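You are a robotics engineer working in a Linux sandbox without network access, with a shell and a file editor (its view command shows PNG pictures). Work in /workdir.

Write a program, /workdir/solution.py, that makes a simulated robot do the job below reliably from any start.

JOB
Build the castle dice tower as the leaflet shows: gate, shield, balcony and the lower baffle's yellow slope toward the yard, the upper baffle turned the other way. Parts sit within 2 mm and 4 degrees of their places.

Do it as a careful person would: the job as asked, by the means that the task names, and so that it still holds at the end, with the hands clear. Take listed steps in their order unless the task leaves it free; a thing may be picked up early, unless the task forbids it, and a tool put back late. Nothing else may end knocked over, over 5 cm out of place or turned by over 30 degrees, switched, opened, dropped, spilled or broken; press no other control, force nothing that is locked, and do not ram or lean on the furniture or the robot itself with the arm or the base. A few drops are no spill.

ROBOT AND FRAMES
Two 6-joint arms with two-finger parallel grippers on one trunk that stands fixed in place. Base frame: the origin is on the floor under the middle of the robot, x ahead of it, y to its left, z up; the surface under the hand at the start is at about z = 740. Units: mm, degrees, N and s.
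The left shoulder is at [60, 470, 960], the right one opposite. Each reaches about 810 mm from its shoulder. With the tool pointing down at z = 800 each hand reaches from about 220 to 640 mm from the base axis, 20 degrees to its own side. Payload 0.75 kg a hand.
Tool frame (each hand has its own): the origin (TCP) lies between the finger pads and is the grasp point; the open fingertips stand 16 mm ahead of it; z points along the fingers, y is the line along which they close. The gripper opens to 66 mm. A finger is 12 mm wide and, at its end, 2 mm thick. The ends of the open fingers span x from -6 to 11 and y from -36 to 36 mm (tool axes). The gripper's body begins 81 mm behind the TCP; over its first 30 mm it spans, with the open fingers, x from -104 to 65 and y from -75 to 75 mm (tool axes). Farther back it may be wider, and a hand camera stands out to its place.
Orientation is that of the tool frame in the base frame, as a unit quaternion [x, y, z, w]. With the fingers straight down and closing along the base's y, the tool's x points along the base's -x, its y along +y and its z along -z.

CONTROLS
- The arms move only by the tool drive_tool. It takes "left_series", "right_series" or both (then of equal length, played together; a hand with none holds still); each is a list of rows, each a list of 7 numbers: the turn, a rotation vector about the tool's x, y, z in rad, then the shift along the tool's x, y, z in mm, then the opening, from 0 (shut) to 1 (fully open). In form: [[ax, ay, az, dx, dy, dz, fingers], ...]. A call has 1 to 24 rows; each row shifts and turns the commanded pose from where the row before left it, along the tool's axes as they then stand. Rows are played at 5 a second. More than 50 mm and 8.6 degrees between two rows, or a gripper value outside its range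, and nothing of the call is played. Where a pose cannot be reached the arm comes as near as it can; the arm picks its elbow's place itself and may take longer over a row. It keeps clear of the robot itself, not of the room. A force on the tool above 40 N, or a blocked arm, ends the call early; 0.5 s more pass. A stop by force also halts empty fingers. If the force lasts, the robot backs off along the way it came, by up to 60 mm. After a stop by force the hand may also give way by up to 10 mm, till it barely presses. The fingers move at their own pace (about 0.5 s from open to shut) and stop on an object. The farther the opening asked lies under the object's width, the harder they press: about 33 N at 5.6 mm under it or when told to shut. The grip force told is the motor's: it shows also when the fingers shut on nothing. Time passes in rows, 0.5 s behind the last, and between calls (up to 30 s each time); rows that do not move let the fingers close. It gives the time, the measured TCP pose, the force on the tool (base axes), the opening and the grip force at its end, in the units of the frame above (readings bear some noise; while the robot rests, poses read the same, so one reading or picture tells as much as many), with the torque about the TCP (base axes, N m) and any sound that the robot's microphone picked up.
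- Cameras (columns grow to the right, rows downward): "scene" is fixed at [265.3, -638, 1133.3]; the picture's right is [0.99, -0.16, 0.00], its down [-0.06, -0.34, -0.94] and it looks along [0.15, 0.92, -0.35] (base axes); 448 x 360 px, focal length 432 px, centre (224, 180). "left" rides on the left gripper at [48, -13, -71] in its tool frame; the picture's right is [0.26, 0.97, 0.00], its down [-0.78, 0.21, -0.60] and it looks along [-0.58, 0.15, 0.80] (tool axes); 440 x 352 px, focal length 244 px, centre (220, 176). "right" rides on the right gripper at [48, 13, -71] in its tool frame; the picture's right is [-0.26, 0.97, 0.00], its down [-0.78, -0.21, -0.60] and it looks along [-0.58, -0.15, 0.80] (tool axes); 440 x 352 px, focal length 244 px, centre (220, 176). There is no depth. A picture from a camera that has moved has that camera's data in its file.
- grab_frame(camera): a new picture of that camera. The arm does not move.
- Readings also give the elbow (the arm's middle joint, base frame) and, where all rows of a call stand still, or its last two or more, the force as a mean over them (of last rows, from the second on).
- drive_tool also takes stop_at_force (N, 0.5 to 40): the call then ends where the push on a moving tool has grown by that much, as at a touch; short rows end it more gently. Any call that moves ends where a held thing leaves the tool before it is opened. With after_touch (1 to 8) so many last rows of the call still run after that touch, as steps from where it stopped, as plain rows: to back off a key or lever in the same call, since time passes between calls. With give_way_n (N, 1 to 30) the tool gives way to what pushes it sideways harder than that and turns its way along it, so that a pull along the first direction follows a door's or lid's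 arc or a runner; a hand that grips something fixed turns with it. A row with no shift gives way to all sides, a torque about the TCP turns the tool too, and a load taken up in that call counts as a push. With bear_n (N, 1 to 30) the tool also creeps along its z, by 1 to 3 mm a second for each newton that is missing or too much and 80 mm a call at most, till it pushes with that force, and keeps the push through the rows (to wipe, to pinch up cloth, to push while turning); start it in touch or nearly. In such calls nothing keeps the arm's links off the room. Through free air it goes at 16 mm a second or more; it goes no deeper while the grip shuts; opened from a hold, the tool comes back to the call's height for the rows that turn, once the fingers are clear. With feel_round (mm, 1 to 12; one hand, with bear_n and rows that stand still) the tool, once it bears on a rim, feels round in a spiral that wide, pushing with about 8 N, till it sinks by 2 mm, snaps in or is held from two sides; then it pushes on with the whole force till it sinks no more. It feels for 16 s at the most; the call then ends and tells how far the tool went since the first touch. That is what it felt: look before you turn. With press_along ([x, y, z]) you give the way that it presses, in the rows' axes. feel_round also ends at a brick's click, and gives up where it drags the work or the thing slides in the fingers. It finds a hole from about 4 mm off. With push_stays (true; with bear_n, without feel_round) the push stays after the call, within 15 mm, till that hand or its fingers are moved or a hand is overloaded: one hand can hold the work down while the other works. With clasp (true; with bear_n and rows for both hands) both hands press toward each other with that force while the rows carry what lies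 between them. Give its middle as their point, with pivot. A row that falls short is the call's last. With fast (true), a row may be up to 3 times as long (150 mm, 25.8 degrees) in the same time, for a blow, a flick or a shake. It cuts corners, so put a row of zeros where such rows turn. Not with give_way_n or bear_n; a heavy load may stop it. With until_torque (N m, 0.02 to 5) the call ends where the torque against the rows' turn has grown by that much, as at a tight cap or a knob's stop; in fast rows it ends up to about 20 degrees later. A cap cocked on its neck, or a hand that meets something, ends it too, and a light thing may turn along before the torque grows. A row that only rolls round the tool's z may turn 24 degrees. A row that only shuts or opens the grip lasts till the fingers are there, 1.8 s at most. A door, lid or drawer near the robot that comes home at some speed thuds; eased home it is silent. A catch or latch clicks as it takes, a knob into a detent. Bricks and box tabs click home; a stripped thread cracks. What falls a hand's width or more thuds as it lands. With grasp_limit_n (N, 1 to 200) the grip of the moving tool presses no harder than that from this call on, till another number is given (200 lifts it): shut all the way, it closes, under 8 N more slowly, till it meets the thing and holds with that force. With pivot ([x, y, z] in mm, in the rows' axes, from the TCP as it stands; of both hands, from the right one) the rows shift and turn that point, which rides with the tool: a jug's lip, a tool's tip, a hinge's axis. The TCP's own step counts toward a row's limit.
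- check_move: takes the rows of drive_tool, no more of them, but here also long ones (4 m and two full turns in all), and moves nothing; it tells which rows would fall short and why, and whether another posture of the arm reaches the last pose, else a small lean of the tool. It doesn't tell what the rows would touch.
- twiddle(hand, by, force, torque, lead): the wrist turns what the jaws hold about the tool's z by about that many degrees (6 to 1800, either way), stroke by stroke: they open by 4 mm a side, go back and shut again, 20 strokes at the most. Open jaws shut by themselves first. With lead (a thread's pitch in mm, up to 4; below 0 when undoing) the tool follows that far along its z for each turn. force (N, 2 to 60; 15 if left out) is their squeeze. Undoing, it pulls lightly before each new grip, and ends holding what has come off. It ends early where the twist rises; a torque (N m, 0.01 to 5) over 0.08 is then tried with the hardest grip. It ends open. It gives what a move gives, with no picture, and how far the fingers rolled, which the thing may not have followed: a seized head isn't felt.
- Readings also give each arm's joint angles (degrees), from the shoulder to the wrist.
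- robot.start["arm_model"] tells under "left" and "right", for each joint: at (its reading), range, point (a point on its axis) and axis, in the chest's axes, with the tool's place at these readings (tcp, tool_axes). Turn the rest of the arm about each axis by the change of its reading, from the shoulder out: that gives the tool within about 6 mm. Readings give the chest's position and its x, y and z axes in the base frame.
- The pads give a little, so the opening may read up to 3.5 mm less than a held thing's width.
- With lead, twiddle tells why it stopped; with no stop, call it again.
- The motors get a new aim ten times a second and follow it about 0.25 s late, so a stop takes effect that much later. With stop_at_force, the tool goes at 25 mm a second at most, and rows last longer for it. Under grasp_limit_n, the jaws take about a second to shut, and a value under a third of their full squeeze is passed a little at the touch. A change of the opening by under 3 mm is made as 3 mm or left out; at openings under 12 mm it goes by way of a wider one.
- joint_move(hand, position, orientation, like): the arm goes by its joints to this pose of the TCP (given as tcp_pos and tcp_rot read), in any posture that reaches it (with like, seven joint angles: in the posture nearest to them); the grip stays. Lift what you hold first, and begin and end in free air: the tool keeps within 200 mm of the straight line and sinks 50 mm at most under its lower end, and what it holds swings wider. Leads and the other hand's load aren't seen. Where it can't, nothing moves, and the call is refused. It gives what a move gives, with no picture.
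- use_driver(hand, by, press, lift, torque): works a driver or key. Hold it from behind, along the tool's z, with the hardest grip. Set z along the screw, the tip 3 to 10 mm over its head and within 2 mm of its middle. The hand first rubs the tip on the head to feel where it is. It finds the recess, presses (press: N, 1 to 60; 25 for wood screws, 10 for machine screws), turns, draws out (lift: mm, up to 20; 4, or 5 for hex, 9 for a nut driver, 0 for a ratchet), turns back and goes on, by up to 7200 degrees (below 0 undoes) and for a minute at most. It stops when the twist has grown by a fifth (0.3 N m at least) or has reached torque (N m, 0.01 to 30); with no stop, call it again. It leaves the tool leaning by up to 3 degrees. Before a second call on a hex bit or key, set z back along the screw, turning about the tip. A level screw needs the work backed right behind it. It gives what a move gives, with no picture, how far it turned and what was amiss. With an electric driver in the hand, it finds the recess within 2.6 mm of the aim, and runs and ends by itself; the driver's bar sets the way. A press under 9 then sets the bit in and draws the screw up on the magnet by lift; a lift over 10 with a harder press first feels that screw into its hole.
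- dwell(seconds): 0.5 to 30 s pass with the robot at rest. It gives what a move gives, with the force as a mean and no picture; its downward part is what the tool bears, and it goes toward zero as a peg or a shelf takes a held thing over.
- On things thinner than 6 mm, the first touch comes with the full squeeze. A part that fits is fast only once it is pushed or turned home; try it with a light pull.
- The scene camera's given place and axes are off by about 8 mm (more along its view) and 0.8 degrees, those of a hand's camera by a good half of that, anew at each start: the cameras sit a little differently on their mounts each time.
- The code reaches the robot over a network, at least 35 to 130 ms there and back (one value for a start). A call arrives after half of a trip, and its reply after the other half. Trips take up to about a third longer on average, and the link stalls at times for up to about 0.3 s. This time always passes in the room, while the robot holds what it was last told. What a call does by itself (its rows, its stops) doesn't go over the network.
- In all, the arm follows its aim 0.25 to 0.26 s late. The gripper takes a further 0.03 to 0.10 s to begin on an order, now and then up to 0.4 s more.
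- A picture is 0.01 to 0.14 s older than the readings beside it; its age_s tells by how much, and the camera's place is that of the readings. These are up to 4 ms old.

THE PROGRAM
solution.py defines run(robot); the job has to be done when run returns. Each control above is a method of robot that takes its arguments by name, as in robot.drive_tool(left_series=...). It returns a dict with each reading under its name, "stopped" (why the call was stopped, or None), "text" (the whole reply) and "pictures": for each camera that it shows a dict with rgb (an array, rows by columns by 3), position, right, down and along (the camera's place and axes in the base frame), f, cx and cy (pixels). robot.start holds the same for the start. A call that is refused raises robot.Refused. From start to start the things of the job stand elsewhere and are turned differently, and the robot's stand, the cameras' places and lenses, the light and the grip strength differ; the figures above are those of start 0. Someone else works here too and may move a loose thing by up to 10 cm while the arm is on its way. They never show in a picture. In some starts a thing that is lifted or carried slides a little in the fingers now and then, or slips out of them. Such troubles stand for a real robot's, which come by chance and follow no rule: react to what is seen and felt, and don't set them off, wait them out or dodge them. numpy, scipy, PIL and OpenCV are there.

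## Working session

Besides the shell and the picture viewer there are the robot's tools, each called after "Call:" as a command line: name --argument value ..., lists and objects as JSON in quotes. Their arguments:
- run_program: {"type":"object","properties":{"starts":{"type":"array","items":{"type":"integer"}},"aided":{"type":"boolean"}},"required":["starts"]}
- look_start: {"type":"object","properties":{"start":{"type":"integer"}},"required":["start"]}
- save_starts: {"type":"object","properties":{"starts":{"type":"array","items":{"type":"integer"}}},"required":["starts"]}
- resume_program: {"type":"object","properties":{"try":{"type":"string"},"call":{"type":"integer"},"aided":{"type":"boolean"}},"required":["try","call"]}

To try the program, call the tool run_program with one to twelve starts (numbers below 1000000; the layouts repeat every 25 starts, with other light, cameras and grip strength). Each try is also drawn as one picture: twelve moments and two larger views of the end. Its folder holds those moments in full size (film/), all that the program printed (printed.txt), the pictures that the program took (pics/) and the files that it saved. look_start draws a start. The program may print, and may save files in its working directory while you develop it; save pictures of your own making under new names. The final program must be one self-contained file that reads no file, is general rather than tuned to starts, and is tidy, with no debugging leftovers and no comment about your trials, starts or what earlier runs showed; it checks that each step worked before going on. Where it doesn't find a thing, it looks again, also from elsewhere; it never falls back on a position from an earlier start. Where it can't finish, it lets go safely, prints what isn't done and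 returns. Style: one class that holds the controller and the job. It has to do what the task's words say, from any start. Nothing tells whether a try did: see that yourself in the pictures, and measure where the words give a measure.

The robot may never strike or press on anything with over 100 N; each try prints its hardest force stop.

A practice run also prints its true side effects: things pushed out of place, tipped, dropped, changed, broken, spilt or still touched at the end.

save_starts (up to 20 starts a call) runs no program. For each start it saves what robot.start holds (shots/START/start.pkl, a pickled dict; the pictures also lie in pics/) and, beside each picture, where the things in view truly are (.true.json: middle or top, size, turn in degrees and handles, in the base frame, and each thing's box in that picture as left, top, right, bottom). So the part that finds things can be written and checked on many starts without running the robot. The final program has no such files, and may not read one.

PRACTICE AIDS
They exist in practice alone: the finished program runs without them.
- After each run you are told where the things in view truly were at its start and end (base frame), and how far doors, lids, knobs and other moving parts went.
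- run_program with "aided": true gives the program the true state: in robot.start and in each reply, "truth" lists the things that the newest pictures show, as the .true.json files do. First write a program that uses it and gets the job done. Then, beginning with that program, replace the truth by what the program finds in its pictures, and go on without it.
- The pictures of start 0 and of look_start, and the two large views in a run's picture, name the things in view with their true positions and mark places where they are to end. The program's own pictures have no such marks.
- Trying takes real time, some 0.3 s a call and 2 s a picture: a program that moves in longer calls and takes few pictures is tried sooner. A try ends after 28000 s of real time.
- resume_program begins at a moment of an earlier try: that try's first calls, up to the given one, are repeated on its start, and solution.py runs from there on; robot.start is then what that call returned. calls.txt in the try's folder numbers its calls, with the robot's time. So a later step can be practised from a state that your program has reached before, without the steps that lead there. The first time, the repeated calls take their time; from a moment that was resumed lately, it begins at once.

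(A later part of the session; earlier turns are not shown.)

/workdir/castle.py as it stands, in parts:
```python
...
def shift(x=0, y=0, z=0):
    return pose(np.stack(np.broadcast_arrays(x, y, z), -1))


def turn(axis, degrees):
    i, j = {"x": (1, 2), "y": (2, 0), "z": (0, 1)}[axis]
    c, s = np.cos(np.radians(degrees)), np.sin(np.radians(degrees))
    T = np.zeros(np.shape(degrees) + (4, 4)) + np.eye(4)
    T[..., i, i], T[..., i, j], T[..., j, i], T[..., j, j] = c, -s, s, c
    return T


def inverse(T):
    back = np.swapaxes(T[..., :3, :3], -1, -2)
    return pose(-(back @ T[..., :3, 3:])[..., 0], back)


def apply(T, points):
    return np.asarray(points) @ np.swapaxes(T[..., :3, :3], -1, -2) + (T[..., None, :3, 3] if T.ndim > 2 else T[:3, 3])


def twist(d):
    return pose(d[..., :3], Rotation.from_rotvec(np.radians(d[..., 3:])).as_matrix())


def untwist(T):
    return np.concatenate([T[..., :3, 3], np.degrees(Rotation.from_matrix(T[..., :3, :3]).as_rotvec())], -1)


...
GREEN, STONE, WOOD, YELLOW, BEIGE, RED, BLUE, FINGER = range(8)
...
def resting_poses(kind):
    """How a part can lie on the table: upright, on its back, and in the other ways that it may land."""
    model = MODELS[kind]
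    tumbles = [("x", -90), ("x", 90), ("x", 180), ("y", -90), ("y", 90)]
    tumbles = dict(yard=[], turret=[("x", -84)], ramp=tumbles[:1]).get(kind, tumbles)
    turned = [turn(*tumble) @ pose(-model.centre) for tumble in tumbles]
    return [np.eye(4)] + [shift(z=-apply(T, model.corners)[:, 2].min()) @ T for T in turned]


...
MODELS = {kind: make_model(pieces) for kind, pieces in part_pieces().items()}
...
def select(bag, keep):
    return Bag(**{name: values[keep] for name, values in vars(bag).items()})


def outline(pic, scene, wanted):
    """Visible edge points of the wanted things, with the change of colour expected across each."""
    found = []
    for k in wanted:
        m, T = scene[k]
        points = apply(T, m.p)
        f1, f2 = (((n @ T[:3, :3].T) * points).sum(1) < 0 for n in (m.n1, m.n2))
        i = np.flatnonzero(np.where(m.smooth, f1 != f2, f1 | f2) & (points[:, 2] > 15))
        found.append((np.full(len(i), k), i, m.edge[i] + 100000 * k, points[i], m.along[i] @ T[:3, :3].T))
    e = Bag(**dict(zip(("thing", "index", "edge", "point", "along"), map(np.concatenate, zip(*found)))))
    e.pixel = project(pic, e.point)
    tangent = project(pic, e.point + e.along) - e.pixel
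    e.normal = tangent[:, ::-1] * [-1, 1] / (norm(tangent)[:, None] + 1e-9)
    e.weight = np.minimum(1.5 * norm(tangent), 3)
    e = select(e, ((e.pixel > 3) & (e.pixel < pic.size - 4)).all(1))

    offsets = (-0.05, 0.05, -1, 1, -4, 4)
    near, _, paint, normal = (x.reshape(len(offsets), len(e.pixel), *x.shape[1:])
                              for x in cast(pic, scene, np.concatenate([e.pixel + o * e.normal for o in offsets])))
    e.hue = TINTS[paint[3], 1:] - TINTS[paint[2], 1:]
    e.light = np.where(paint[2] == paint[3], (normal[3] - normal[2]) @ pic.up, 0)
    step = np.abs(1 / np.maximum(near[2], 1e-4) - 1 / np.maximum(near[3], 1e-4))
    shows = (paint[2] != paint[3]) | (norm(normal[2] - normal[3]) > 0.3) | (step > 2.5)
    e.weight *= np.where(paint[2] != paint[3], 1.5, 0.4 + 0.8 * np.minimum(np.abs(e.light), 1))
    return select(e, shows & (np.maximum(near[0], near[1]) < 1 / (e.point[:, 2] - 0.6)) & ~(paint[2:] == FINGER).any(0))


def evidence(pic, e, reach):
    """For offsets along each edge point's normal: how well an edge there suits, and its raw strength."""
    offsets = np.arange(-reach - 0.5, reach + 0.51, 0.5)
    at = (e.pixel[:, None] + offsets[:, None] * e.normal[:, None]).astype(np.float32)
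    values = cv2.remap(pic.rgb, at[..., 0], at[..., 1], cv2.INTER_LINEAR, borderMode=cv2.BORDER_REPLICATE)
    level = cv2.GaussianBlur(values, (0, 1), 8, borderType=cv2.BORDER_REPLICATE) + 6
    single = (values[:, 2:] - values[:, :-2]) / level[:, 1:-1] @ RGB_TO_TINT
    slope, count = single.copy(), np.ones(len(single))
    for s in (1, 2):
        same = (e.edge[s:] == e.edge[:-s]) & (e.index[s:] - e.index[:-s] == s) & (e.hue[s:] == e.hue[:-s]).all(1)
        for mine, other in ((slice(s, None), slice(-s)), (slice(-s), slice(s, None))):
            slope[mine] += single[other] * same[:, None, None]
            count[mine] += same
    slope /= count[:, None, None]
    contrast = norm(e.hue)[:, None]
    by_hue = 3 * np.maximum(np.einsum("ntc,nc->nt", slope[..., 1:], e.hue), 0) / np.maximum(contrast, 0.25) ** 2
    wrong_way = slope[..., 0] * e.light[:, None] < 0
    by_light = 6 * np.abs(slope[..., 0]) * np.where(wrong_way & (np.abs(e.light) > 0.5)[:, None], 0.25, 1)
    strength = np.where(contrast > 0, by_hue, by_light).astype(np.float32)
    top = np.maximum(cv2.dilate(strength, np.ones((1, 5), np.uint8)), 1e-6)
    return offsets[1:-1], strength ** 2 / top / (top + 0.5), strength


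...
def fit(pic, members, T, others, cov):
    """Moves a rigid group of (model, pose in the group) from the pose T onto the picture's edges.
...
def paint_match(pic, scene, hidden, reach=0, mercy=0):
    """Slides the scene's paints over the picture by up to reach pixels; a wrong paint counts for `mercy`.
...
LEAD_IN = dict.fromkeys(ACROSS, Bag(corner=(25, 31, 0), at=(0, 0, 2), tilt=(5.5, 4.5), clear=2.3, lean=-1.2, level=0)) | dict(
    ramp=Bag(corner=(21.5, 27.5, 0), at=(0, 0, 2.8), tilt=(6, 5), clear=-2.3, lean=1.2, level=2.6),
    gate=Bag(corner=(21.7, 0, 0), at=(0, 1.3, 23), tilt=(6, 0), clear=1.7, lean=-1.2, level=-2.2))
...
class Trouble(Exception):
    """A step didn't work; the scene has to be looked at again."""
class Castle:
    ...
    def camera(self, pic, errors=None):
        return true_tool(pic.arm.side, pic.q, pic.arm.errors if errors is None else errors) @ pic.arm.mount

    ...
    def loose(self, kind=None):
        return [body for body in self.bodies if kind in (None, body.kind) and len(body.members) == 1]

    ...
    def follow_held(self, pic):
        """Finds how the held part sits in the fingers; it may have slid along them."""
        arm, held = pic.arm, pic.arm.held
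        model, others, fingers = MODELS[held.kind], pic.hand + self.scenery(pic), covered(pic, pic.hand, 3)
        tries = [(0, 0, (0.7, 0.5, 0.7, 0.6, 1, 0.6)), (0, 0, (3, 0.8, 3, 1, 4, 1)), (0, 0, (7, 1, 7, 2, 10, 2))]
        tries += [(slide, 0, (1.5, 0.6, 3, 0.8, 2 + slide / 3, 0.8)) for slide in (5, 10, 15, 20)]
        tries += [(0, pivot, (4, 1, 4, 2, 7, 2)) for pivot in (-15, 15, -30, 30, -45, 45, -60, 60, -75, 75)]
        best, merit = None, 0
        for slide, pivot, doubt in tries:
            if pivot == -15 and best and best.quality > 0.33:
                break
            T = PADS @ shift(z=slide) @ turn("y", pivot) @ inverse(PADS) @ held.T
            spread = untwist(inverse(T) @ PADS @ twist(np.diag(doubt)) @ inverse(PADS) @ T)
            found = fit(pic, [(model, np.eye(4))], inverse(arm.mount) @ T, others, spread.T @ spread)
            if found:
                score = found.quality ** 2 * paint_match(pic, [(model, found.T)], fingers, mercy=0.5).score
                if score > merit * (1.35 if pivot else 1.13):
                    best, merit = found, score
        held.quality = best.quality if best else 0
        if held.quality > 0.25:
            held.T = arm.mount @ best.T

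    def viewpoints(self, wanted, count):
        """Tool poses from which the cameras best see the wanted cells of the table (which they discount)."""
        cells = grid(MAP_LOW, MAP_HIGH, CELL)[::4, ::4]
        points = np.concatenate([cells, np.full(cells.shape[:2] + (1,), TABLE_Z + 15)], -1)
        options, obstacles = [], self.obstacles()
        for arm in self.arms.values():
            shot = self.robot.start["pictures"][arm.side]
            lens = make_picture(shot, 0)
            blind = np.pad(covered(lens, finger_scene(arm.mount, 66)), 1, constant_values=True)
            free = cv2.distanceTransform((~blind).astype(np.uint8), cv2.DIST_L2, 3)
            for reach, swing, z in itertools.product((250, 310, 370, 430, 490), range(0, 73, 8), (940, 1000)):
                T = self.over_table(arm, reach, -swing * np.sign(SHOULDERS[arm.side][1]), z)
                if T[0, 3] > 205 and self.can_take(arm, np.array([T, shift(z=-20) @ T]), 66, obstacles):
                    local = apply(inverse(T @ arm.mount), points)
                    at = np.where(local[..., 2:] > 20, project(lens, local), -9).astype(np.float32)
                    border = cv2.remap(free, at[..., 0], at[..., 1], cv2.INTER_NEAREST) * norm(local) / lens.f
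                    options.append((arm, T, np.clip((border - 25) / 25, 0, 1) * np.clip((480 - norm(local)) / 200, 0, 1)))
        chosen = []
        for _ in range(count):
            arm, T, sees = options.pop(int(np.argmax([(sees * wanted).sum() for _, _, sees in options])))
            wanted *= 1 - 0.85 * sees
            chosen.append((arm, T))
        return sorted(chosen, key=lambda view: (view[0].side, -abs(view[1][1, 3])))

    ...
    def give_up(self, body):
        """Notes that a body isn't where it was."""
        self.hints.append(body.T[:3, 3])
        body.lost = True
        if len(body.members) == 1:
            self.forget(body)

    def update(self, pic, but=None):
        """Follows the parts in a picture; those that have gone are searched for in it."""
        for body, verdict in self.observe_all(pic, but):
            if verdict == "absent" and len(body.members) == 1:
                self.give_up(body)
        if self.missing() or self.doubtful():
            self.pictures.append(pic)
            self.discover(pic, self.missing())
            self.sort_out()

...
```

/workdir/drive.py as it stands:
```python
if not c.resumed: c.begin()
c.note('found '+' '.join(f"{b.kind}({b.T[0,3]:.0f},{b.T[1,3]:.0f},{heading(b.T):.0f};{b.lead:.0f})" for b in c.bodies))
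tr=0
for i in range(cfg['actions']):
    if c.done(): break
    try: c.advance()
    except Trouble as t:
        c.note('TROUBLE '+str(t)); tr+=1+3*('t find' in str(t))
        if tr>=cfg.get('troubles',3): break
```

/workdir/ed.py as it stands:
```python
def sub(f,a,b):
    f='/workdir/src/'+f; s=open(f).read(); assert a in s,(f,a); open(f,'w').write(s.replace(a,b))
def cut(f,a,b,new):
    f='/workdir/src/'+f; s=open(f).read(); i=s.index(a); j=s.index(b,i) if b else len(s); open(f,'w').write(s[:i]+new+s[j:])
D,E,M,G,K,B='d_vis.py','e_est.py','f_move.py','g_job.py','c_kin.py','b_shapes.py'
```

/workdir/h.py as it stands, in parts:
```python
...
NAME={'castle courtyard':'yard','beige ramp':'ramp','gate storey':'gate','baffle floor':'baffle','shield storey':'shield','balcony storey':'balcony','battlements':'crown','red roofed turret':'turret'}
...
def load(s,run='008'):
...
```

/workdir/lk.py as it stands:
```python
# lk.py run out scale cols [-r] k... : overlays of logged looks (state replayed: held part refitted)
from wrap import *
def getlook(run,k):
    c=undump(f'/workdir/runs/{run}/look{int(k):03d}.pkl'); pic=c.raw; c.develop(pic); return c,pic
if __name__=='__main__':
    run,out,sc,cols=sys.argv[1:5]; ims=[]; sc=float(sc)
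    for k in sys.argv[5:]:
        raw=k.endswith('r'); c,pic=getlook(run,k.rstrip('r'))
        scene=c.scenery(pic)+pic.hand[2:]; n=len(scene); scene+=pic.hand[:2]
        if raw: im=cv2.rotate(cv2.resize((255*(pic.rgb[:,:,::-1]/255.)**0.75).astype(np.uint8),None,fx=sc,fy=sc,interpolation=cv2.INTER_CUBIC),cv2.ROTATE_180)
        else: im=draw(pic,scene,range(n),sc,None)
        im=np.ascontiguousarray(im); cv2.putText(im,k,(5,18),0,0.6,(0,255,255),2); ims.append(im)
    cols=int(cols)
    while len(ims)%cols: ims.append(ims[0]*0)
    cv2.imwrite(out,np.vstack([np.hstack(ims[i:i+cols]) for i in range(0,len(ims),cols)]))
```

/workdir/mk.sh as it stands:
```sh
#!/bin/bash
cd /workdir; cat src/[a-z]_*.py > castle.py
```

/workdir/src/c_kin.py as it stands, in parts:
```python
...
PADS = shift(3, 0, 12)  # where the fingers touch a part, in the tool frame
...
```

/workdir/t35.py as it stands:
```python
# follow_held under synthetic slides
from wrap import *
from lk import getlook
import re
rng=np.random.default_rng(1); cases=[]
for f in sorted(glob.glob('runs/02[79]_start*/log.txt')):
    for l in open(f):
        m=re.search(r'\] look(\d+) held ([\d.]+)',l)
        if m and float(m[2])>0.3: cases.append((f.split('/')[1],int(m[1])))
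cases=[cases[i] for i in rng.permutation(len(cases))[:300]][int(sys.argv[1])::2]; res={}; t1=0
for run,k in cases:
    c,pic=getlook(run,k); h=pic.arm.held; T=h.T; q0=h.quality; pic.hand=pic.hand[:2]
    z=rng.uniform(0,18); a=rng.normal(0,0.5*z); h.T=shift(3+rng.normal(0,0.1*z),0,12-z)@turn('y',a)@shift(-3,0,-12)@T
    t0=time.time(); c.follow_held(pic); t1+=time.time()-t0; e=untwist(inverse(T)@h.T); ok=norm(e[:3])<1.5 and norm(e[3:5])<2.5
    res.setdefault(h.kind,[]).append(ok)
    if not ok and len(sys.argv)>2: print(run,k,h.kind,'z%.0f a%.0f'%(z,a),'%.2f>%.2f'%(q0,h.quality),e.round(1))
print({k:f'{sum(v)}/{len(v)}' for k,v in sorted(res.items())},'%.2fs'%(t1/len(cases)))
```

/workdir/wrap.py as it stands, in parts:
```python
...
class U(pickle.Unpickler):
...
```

View /workdir/tmp/o.png

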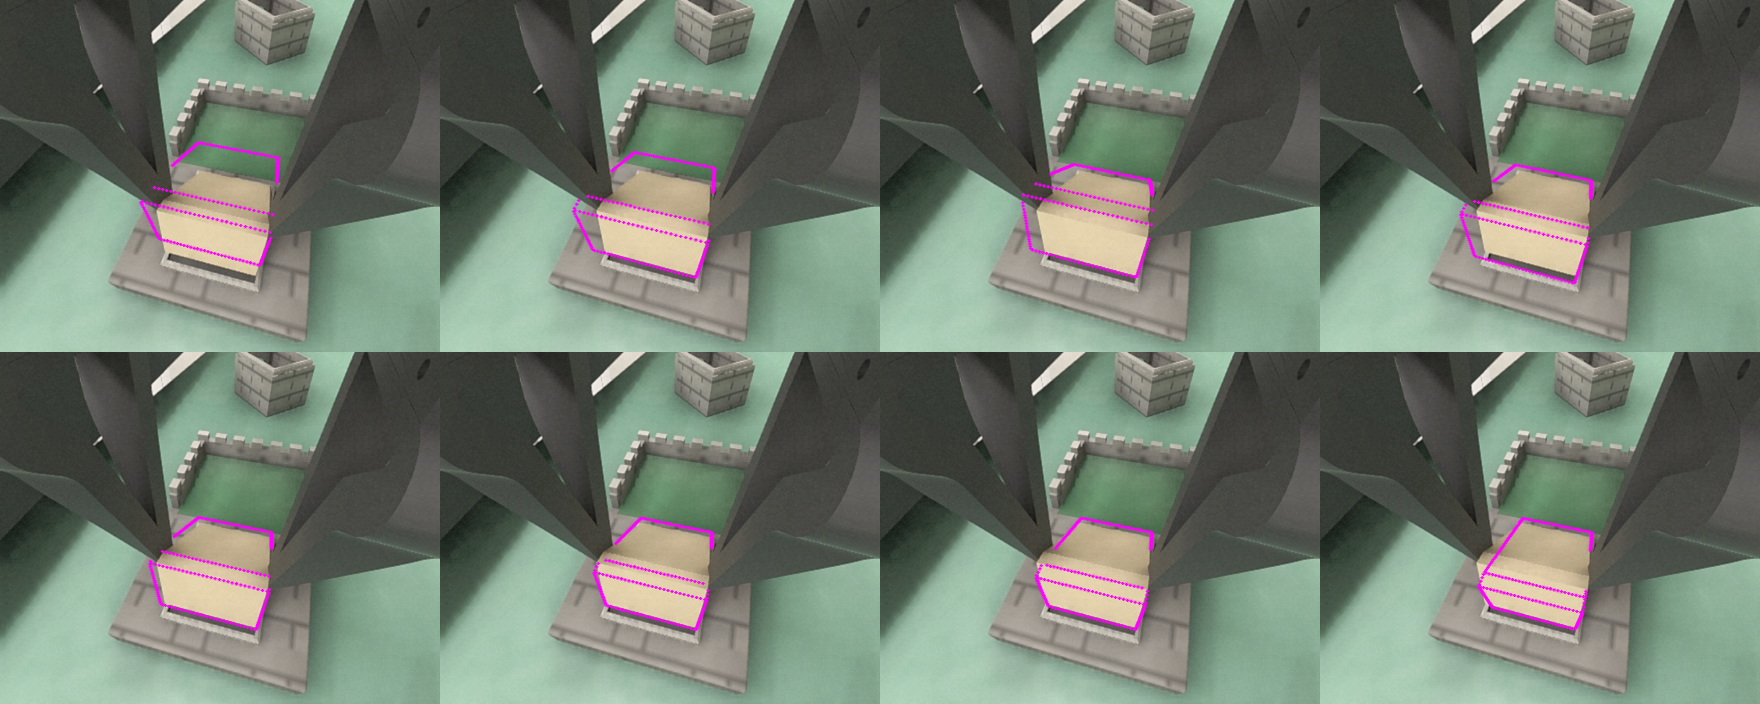

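```bash
cd /workdir && python - <<'E'
from ed import *
sub(D,'''    e.light = np.where(paint[2] == paint[3], (normal[3] - normal[2]) @ pic.up, 0)
''','''    e.light = np.where(paint[2] == paint[3], (normal[3] - normal[2]) @ pic.up, 0)
    e.paler = np.isin(paint[2:4], (STONE, BEIGE)).all(0) * np.sign(paint[3] - paint[2])
''')
sub(D,'''    wrong_way = slope''','''    by_hue += 3 * np.maximum(slope[..., 0] * e.paler[:, None], 0)
    wrong_way = slope''')
E
./mk.sh; python t38.py 029_start55 17; python t38.py 029_start55 18;  python t38.py 029_start55 26; python t38.py 029_start55 27
```

```text
0 q0.10 L600 s5 6303 s0 5472 v10972 [-0.3  0.6  0.3  0.4  1.2  0.4]
0 q0.27 L608 s5 8440 s0 7581 v10959 [2.7 1.  2.5 0.7 6.4 0.2]
0 q0.58 L568 s5 8421 s0 8273 v8573 [-2.   0.  17.4  0.3 11.1  0. ]
5 q0.29 L603 s5 8446 s0 7662 v10695 [2.2 0.9 5.2 0.5 4.8 0.2]
10 q0.43 L572 s5 8805 s0 8401 v9263 [-0.7 -1.3 13.3  0.2  8.8 -0. ]
15 q0.43 L583 s5 8644 s0 8321 v9026 [-1.4  0.1 17.8  0.3  5.4 -0.1]
20 q0.43 L596 s5 8476 s0 8191 v8831 [-2.1 -0.1 22.2  0.1  1.7 -0.1]
25 q0.43 L598 s5 8451 s0 8169 v8798 [-2.2 -0.2 22.5  0.   1.5 -0.2]
0 q0.27 L585 s5 9218 s0 8406 v10049 [0.5 0.6 0.4 0.1 1.6 0.1]
0 q0.33 L545 s5 8895 s0 8258 v9551 [-1.4 -0.  -2.  -1.   5.2  2.1]
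0 q0.37 L552 s5 8454 s0 8173 v8753 [-4.2 -1.2  9.1  1.5 -0.8  3.6]
5 q0.31 L566 s5 8618 s0 8240 v9010 [-3.3 -0.3  6.6  0.4  0.6  1. ]
10 q0.40 L582 s5 8416 s0 8190 v8657 [-4.4 -0.6 15.   0.8 -5.4  0.2]
15 q0.39 L578 s5 8407 s0 8181 v8643 [-4.4 -0.6 15.   0.9 -5.4  0.3]
20 q0.39 L578 s5 8401 s0 8177 v8645 [-4.4 -0.6 15.1  0.8 -5.4  0.2]
25 q0.28 L454 s5 8418 s0 8117 v8731 [ -3.6  -0.5  20.4   0.1 -11.7   0.1]
0 q0.55 L595 s5 10893 s0 10678 v11122 [-0.7  0.2  0.9  0.1 -0.4  0.3]
0 q0.56 L595 s5 10874 s0 10662 v11100 [-0.8  0.3  1.   0.2 -0.5  0.3]
0 q0.56 L595 s5 10877 s0 10665 v11104 [-0.8  0.3  1.   0.2 -0.5  0.3]
5 q0.56 L592 s5 10873 s0 10660 v11102 [-0.8  0.3  1.   0.2 -0.5  0.3]
10 q0.54 L594 s5 10875 s0 10661 v11106 [-0.8  0.3  1.   0.1 -0.5  0.3]
15 q0.44 L470 s5 10226 s0 10016 v10464 [ -3.3  -0.5  16.9  -0.  -18.9   0.2]
20 q0.43 L430 s5 9819 s0 9641 v10007 [ -5.8  -0.7  21.6   1.  -21.5   0.4]
25 q0.38 L295 s5 8393 s0 7939 v8852 [-2.9 -0.4 27.6  0.1 -8.3  0.1]
0 q0.47 L515 s5 10838 s0 10490 v11192 [-0.8  0.1  1.1  0.4 -0.6  0.6]
0 q0.46 L549 s5 10793 s0 10454 v11138 [-1.   0.2  1.3  0.5 -0.7  0.6]
0 q0.46 L543 s5 10793 s0 10453 v11138 [-1.   0.2  1.4  0.5 -0.7  0.6]
5 q0.45 L552 s5 10792 s0 10454 v11136 [-1.   0.2  1.4  0.5 -0.7  0.5]
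10 q0.33 L457 s5 10678 s0 10278 v11119 [-2.3  0.3  3.8 -0.  -6.4 -0.1]
15 q0.31 L459 s5 10305 s0 9959 v10693 [ -4.2  -0.   12.6  -0.  -16.4   0.2]
20 q0.25 L219 s5 9194 s0 8749 v9645 [-2.6  0.  21.6 -0.1 -9.1  0.1]
25 q0.35 L246 s5 7888 s0 6390 v9397 [ 4.4  0.1 26.2 -0.1  4.1  0.3]
```

```bash
cd /workdir && python - <<'E'
from ed import *
cut(M,'        tries = [(0, 0, (0.7, 0.5','    def viewpoints','''
        def refit(T, doubt, odds):
            spread = untwist(inverse(T) @ PADS @ twist(np.diag(doubt)) @ inverse(PADS) @ T)
            found = fit(pic, [(model, np.eye(4))], inverse(arm.mount) @ T, others, spread.T @ spread)
            if not found:
                return Bag(T=T, quality=0, merit=0)
            match = paint_match(pic, [(model, found.T)], fingers, mercy=0.5)
            merit = odds * found.quality ** 2 * match.score ** 3 / max(match.visible, 1) ** 2
            return Bag(T=arm.mount @ found.T, quality=found.quality, merit=merit)

        def best_of(fits):
            return max(fits, key=lambda found: found.merit)

        unmoved, near = refit(held.T, (0.7, 0.5, 0.7, 0.6, 1, 0.6), 1), (3, 0.8, 3, 1, 4, 1)
        best = best_of([unmoved, refit(held.T, near, 0.88), refit(held.T, (7, 1, 7, 2, 10, 2), 0.8)]
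                       + [refit(shift(z=slide) @ held.T, (1.5, 0.6, 3, 0.8, 2 + slide / 2, 0.8), 0.85) for slide in (5, 10, 15, 20)])
        if best.quality < 0.33:
            best = best_of([best] + [refit(PADS @ turn("y", angle) @ inverse(PADS) @ held.T, (4, 1, 4, 2, 7, 2), 0.7)
                                     for angle in range(-75, 76, 15) if angle])
        if best is not unmoved:
            best = best_of([best, refit(best.T, near, 0.8)])
        held.quality = best.quality
        if best.quality > 0.25:
            held.T = best.T

''')
sub(E,'at=(0, 0, 2.8), tilt=(6, 5)','at=(0, 0, 2), tilt=(6, 5)')
E
./mk.sh; (python t35.py 0 v & python t35.py 1 v; wait); python lk.py 029_start55 tmp/o.png 1.2 3 17 18 19
```

```text
029_start55 77 crown z16 a7 0.37>0.39 [ 0.4  1.4 -1.8  2.4 -0.6 -0. ]
{'baffle': '31/31', 'balcony': '19/19', 'crown': '16/17', 'gate': '16/16', 'ramp': '23/23', 'shield': '22/22', 'turret': '22/22'} 0.54s
027_start25 71 turret z3 a1 0.55>0.52 [-0.9  0.3  1.5 -0.2 -0.3 -0. ]
027_start25 74 turret z11 a-0 0.51>0.51 [-1.3  1.  -1.9  2.7  5.4  0.1]
027_start27 12 crown z11 a-3 0.35>0.36 [ 0.5 -1.4  0.9 -0.8  0.6  0.8]
029_start55 86 turret z14 a8 0.44>0.43 [ 0.1  1.9  0.3  2.7 -0.3 -0. ]
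{'baffle': '32/32', 'balcony': '20/20', 'crown': '16/17', 'gate': '22/22', 'ramp': '20/20', 'shield': '16/16', 'turret': '20/23'} 0.55s
```

View /workdir/tmp/o.png

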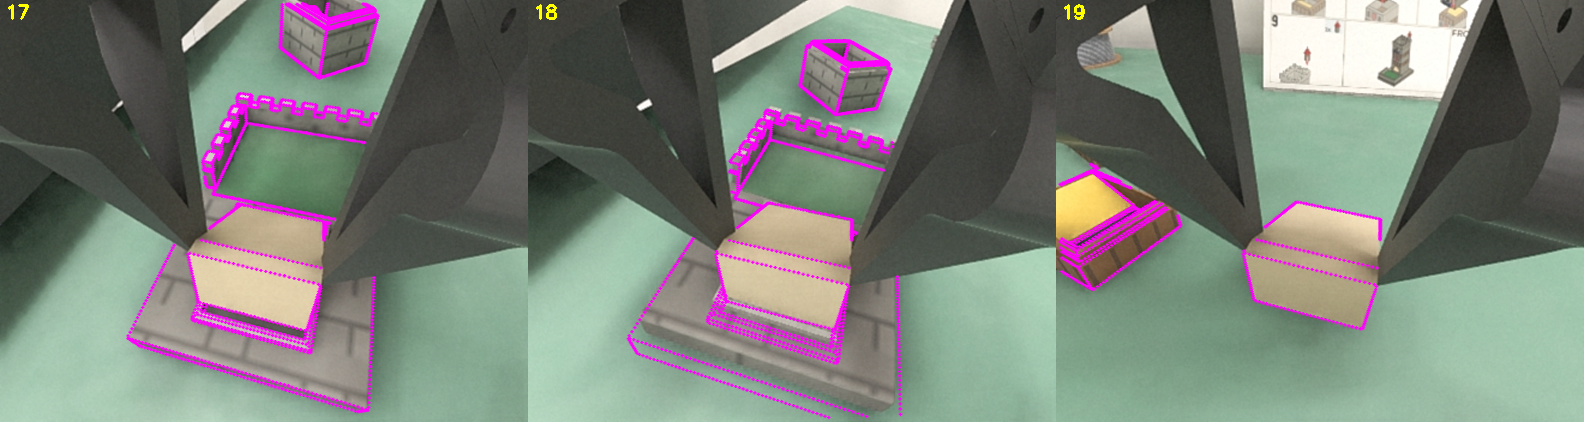

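```bash
cd /workdir && grep -n "look8[0-9]" runs/029_start50/log.txt | head -3; awk '/look80/{p=1} p{print} /look88/{exit}' runs/029_start50/log.txt | cut -c1-170; cat t27.py; python lk.py 029_start50 tmp/o.png 1.2 4 82 83 84 85
```

```text
317:  [346 610s] look80 held 0.47 [ 0.05  0.39 -0.08  0.08  0.7  -0.01]
320:  [352 620s] look81
323:  [354 622s] look82
  [346 610s] look80 held 0.47 [ 0.05  0.39 -0.08  0.08  0.7  -0.01]
[346 610s 835r] DROP
[347 614s 840r] TROUBLE the turret slipped out of the left hand
  [352 620s] look81
  [352 620s]      yard found 0.49 0.94 4312 [-0.43 -0.39 -0.95  0.04 -0.28 -0.24]
  [352 620s]    top turret absent
  [354 622s] look82
  [354 622s]      yard found 0.46 0.93 4531 [ 0.52  0.2  -0.32  0.09 -0.22  0.02]
  [354 622s]    guess turret [ 0.   -0.99  0.1 ] 36.0 0.73 0.43
[354 622s 848r] moving the turret with the left hand
  [358 630s] look83
  [358 630s]      turret absent 0.12 0.4 397 [ 1.67  0.94  4.81 -5.21 15.74 -1.97]
[358 630s 854r] TROUBLE the turret isn't where it was
  [361 635s] look84
  [361 635s]      yard found 0.49 0.88 3485 [ 0.79 -0.02 -0.55 -0.01 -0.38 -0.2 ]
  [361 635s]    guess turret [ 0.   -0.99  0.1 ] 12.0 0.64 0.41
[361 635s 859r] moving the turret with the left hand
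  [364 640s] look85
  [364 640s]      turret absent 0.25 0.83 354 [ -0.48   1.25   2.8  -10.55  12.2   -2.03]
[364 640s 864r] TROUBLE the turret isn't where it was
  [367 646s] look86
  [367 646s]      yard found 0.5 0.87 3524 [ 0.25 -0.2  -0.66 -0.01 -0.42  0.02]
  [367 646s]    guess turret [ 0.   -0.99  0.1 ] 12.0 0.64 0.41
[367 646s 868r] moving the turret with the left hand
  [370 651s] look87
  [370 651s]      turret absent 0.24 0.82 388 [-1.94  1.87  3.63 -7.32 12.6  -2.27]
[370 651s 872r] TROUBLE the turret isn't where it was
  [373 657s] look88
# replay searches with fallen kinds
from wrap import *
from lk import getlook
def things(c):
    t=c.truth; return t['things'] if isinstance(t,dict) else t
run=sys.argv[1]; kinds=set(sys.argv[2].split(','))
for k in sys.argv[3:]:
    c,pic=getlook(run,k); ck=sorted(glob.glob(f'runs/{run}/ck*.pkl'))[0]; c.backdrop=U(open(ck,'rb')).load()['backdrop']
    c.fallen=kinds; G=[]; c.trace=lambda *v: G.append(v)
    t0=time.time(); n={id(b) for b in c.bodies}; keep=list(c.bodies); c.update(pic)
    print('look',k,'%.1fs'%(time.time()-t0),[(x['centre'],x['yaw'],x['tilt']) for x in things(c) if NAME.get(x['name']) in kinds])
    for g in sorted(G,key=lambda g:-g[-1]-g[-2])[:3]: print(F(g))
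    for b in c.bodies:
        if id(b) not in n: print('   =>',b.kind,apply(b.T,MODELS[b.kind].centre),b.T[2,:3],round(heading(b.T)),'lead',round(b.lead),round(b.support,2))
```

View /workdir/tmp/o.png

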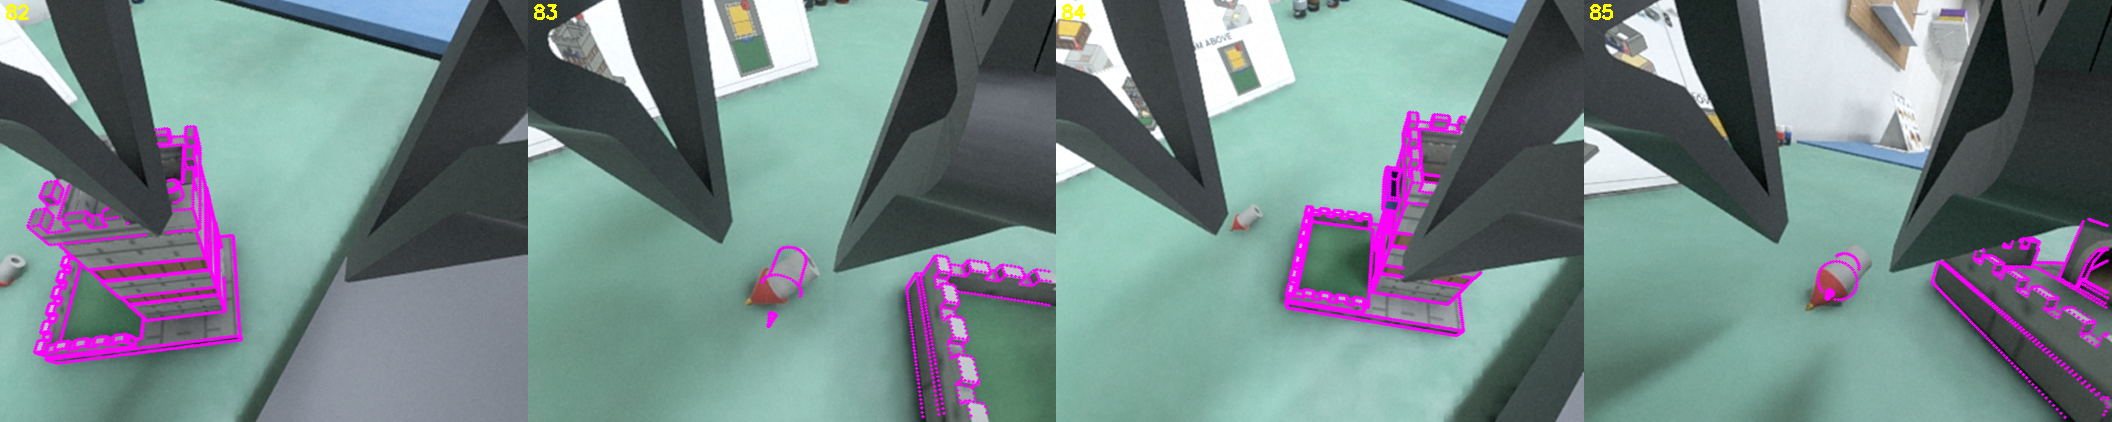

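```bash
cd /workdir && cat > t39.py <<'E'
from wrap import *
from lk import getlook
c,pic=getlook('029_start50',83)
b=c.loose('turret')[0]; m=MODELS['turret']; T=inverse(c.camera(pic))@b.T
points=apply(T,m.p); f1,f2=(((n@T[:3,:3].T)*points).sum(1)<0 for n in (m.n1,m.n2))
cone=(m.p[:,2]>21.5)&(m.p[:,2]<35)
print(cone.sum(), m.smooth[cone].mean(), (f1!=f2)[cone].sum(), f1[cone].mean(), inverse(T)[:3,3])
E
python t39.py; sed -n '/def draw/,/^def /p' h.py
```

```text
200 1.0 20 0.7 [ -18.57 -120.16  106.  ]
def draw(pic,scene,wanted,scale=3,pad=14,gamma=0.75):
    e=outline(pic,scene,wanted)
    im=(255*(np.asarray(pic.rgb)[:,:,::-1]/255.)**gamma).astype(np.uint8)
    im=cv2.resize(im,None,fx=scale,fy=scale,interpolation=cv2.INTER_CUBIC)
    for u in (e.pixel+0.5)*scale-0.5: cv2.circle(im,(int(round(u[0]*4)),int(round(u[1]*4))),4,(255,0,255),-1,cv2.LINE_AA,2)
    if pad is not None and len(e.pixel):
        lo=np.maximum((e.pixel.min(0)-pad)*scale,0).astype(int); hi=((e.pixel.max(0)+pad)*scale).astype(int)
        im=im[lo[1]:hi[1],lo[0]:hi[0]]
    return cv2.rotate(im,cv2.ROTATE_180)
from vis import tile
def load(s,run='008'):
```

```bash
cd /workdir && python - <<'E'
from ed import *
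sub(D,'''m.edge[i] + 100000 * k, points[i], m.along[i] @ T[:3, :3].T))
    e = Bag(**dict(zip(("thing", "index", "edge", "point", "along"),''','''m.edge[i] + 100000 * k, m.smooth[i], points[i], m.along[i] @ T[:3, :3].T))
    e = Bag(**dict(zip(("thing", "index", "edge", "smooth", "point", "along"),''')
sub(D,'''    return select(e, shows & (np.maximum(near[0], near[1]) < 1 / (e.point[:, 2] - 0.6)) & ~(paint[2:] == FINGER).any(0))''',
'''    in_front = np.maximum(near[0], near[1]) < 1 / (e.point[:, 2] - 0.6 - 3 * e.smooth)
    return select(e, shows & in_front & ~(paint[2:] == FINGER).any(0))''')
sub(G,'''            self.give_up(body)
            raise Trouble(f"the {body.kind} isn't where it was")
        self.update(pic, body)
''','''            self.give_up(body)
        self.update(pic, body)
        if body.lost:
            raise Trouble(f"the {body.kind} isn't where it was")
''')
E
./mk.sh; python lk.py 029_start50 tmp/o.png 2 2 83 85; python t27.py 029_start50 turret 82 83 84 85 86 87; (python t35.py 0 v & python t35.py 1 v; wait)
```

```text
look 82 0.5s [([442.0, 92.0, 750.0], 92.0, 121)]
   guess turret [ 0.   -0.99  0.1 ] 36.0 0.74 0.43
   => turret [446.04  90.18 750.57] [ 0.   -0.99  0.14] 34 lead 239 0.69
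look 83 0.2s [([442.0, 92.0, 750.0], 92.0, 121)]
   guess turret [ 0.   -0.99  0.1 ] 0.0 0.74 0.4
   => turret [448.89  91.24 751.86] [-0.02 -0.99  0.11] -1 lead 1313 0.76
look 84 0.5s [([442.0, 92.0, 750.0], 92.0, 121)]
   guess turret [ 0.   -0.99  0.1 ] 12.0 0.64 0.43
   => turret [448.81  89.97 750.53] [-0.   -0.99  0.12] 12 lead 196 0.68
look 85 0.3s [([442.0, 92.0, 750.0], 92.0, 121)]
look 86 0.5s [([442.0, 92.0, 750.0], 92.0, 121)]
   guess turret [ 0.   -0.99  0.1 ] 12.0 0.64 0.43
   => turret [449.43  90.01 750.43] [-0.   -0.99  0.12] 11 lead 198 0.68
look 87 0.1s [([442.0, 92.0, 750.0], 92.0, 121)]
027_start27 12 crown z11 a-3 0.35>0.36 [ 0.5 -1.4  0.9 -0.8  0.6  0.8]
029_start55 86 turret z14 a8 0.44>0.43 [ 0.1  1.9  0.3  2.7 -0.3 -0. ]
{'baffle': '32/32', 'balcony': '20/20', 'crown': '16/17', 'gate': '22/22', 'ramp': '20/20', 'shield': '16/16', 'turret': '22/23'} 0.54s
029_start55 77 crown z16 a7 0.37>0.40 [ 0.4  1.3 -1.6  2.1 -0.9  0. ]
{'baffle': '31/31', 'balcony': '19/19', 'crown': '16/17', 'gate': '16/16', 'ramp': '23/23', 'shield': '22/22', 'turret': '22/22'} 0.54s
```

View /workdir/tmp/o.png

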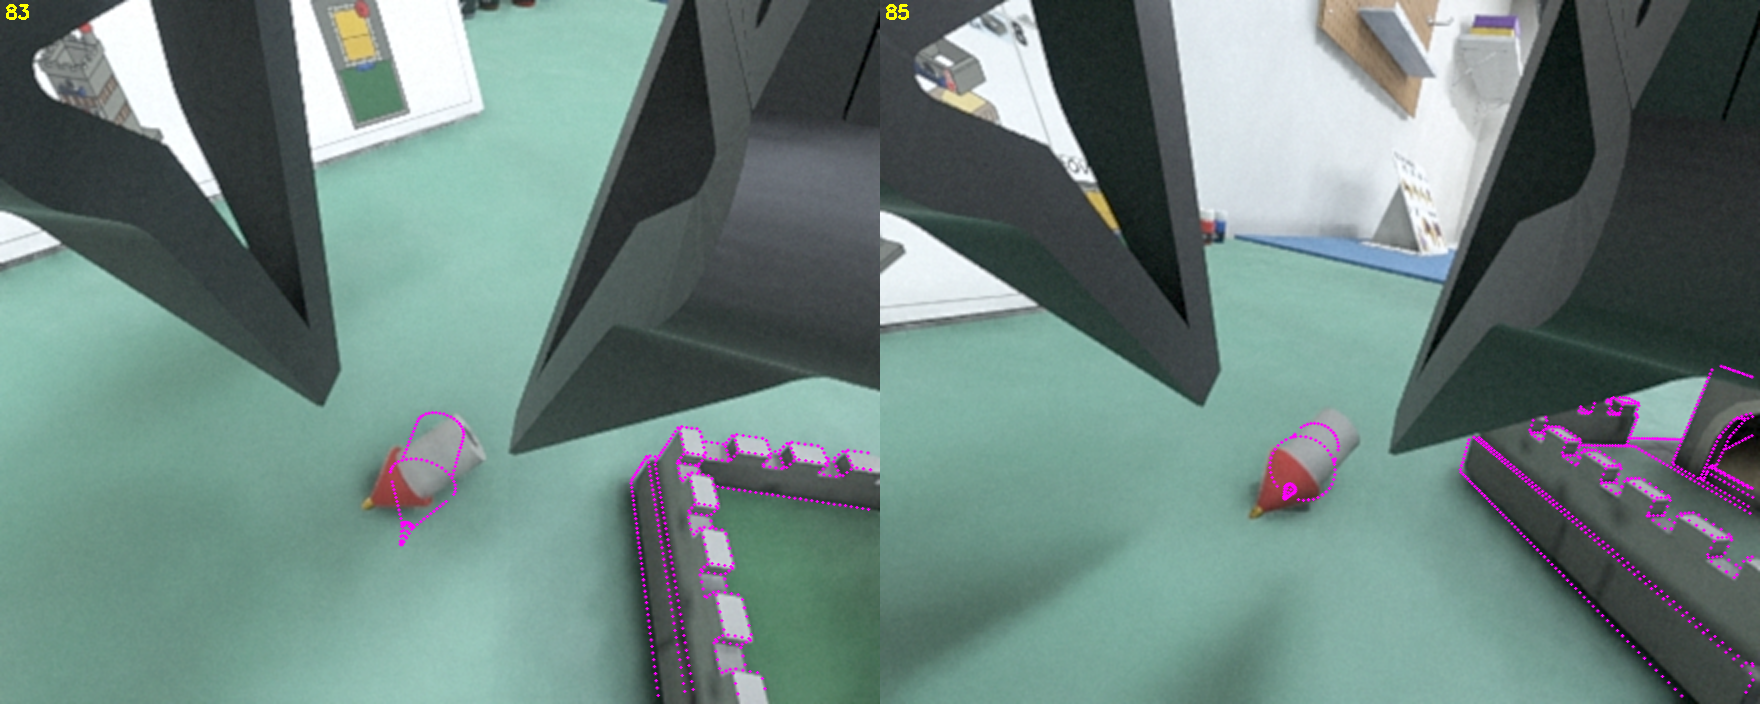

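```bash
cd /workdir && cat > t40.py <<'E'
from wrap import *
for d in sorted(glob.glob('runs/02[89]_start*')):
    seen={}
    for f in sorted(glob.glob(d+'/look*.pkl')):
        t=U(open(f,'rb')).load()['truth']; t=t['things'] if isinstance(t,dict) else t
        for x in t or []:
            if NAME.get(x['name']) and x.get('tilt',0)>20: seen.setdefault((NAME[x['name']],round(x['tilt']/5)*5,round(x['centre'][2]/5)*5),[]).append(int(f[-7:-4]))
    print(d,{k:(v[0],v[-1]) for k,v in seen.items()})
E
python t40.py
```

```text
runs/028_start26 {('turret', 85, 750): (125, 204)}
runs/028_start29 {('ramp', 90, 765): (19, 157)}
runs/028_start33 {}
runs/028_start34 {('balcony', 90, 765): (80, 223)}
runs/028_start35 {('baffle', 180, 750): (70, 105)}
runs/028_start36 {('turret', 85, 750): (82, 225)}
runs/029_start50 {('turret', 120, 750): (81, 95)}
runs/029_start53 {('turret', 85, 750): (83, 91), ('turret', 95, 770): (88, 88), ('turret', 85, 770): (92, 92)}
runs/029_start54 {('turret', 85, 750): (93, 100), ('turret', 85, 770): (96, 96), ('turret', 85, 780): (97, 97), ('turret', 85, 775): (101, 101)}
runs/029_start55 {('turret', 85, 750): (83, 95), ('turret', 85, 775): (86, 96)}
runs/029_start56 {('turret', 85, 750): (16, 18), ('turret', 85, 765): (19, 19), ('shield', 90, 765): (57, 60), ('shield', 90, 790): (61, 61)}
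runs/029_start57 {}
```

```bash
cd /workdir && python - <<'E'
from ed import *
sub(B,'turret=[("x", -84)]','turret=[("x", -84), ("x", -120)]')
E
./mk.sh; python t27.py 029_start50 turret 82 83 84 85 86 87; awk '/look86/{p=1} p{print} /look93/{exit}' runs/029_start53/log.txt | cut -c1-170; python lk.py 029_start53 tmp/a.png 1.1 4 87 88 91 92; python lk.py 029_start55 tmp/b.png 1.1 4 85 86 95 96; python -c "
import cv2,numpy as np
cv2.imwrite('/workdir/tmp/o.png',np.vstack([cv2.imread('/workdir/tmp/a.png'),cv2.imread('/workdir/tmp/b.png')]))"
```

```text
look 82 0.7s [([442.0, 92.0, 750.0], 92.0, 121)]
   guess turret [ 0.   -0.87 -0.5 ] 0.0 0.83 0.44
   guess turret [ 0.   -0.87 -0.5 ] -36.0 0.78 0.47
   guess turret [ 0.   -0.99  0.1 ] 36.0 0.74 0.43
   => turret [446.4   90.02 750.83] [ 0.   -0.89 -0.47] -7 lead 335 0.84
look 83 0.4s [([442.0, 92.0, 750.0], 92.0, 121)]
   guess turret [ 0.   -0.87 -0.5 ] -24.0 0.82 0.54
   guess turret [ 0.   -0.87 -0.5 ] 12.0 0.83 0.49
   guess turret [ 0.   -0.99  0.1 ] 0.0 0.74 0.4
   => turret [449.52  90.84 750.3 ] [-0.01 -0.85 -0.53] -20 lead 1659 0.9
look 84 0.6s [([442.0, 92.0, 750.0], 92.0, 121)]
   guess turret [ 0.   -0.87 -0.5 ] -12.0 0.71 0.46
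   guess turret [ 0.   -0.99  0.1 ] 12.0 0.64 0.43
   guess turret [ 0.   -0.87 -0.5 ] -48.0 0.65 0.37
   => turret [449.02  90.11 750.32] [ 0.01 -0.86 -0.51] -18 lead 280 0.8
look 85 0.4s [([442.0, 92.0, 750.0], 92.0, 121)]
   guess turret [ 0.   -0.87 -0.5 ] -12.0 0.82 0.52
   guess turret [ 0.   -0.87 -0.5 ] -48.0 0.82 0.51
   => turret [450.66  89.43 748.4 ] [ 0.03 -0.84 -0.54] -19 lead 1617 0.91
look 86 0.6s [([442.0, 92.0, 750.0], 92.0, 121)]
   guess turret [ 0.   -0.87 -0.5 ] -24.0 0.72 0.48
   guess turret [ 0.   -0.87 -0.5 ] 12.0 0.7 0.39
   guess turret [ 0.   -0.99  0.1 ] 12.0 0.64 0.43
   => turret [449.77  90.18 750.21] [ 0.   -0.85 -0.52] -21 lead 277 0.8
look 87 0.1s [([442.0, 92.0, 750.0], 92.0, 121)]
  [374 676s] look86
  [374 676s]      turret found 0.49 0.95 466 [-0.42 -1.99 -1.02  0.54  0.29 -0.3 ]
  [376 680s]   settle 1 [ 1.62  1.53  1.03  0.14  0.13 -0.16] > [ 0.12  0.57  1.06  0.12 -0.19 -0.08] 0.51
  [379 685s]   settle 2 [-2.49 -0.26 -0.28 -0.05 -0.37  0.17] > [ 0.26  0.35 -0.56  0.07 -0.03 -0.65] 0.6
  [380 685s] look87
  [380 685s]      turret found 0.46 0.97 543 [-0.35  0.42 -0.16 -0.57 -0.02  0.34]
  [383 688s] look88 held 0.5 [  6.55   0.18   2.21  -0.01 -11.34  -0.07]
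[384 693s 919r] TROUBLE the turret slipped out of the right hand
  [388 700s] look89
  [388 700s]    guess turret [ 0.   -0.99  0.1 ] 84.0 0.7 0.52
[388 700s 926r] moving the turret with the right hand
  [391 705s] look90
  [391 705s]      turret found 0.49 0.93 316 [ 0.86  0.83  0.18  0.33 -0.36 -1.21]
  [393 708s]   settle 1 [ 2.85 -1.6   0.06  0.13  0.32  0.12] > [ 1.2  -0.66 -0.12  0.07  0.08 -0.34] 0.77
  [395 712s]   settle 1 [ 0.63 -1.28  0.74  0.03  0.1  -0.11] > [-0.32 -0.04  0.51 -0.12 -0.03 -0.16] 0.33
  [396 712s] look91
  [396 712s]      turret found 0.36 0.85 399 [-0.7   0.17 -1.63 -0.11  1.01  0.71]
  [399 716s] look92 held 0.39 [ 0.33 -0.31 -0.13  0.23 -0.01  0.07]
  [402 723s] look93 held 0.48 [0.5  0.37 0.41 0.13 2.72 0.33]
```

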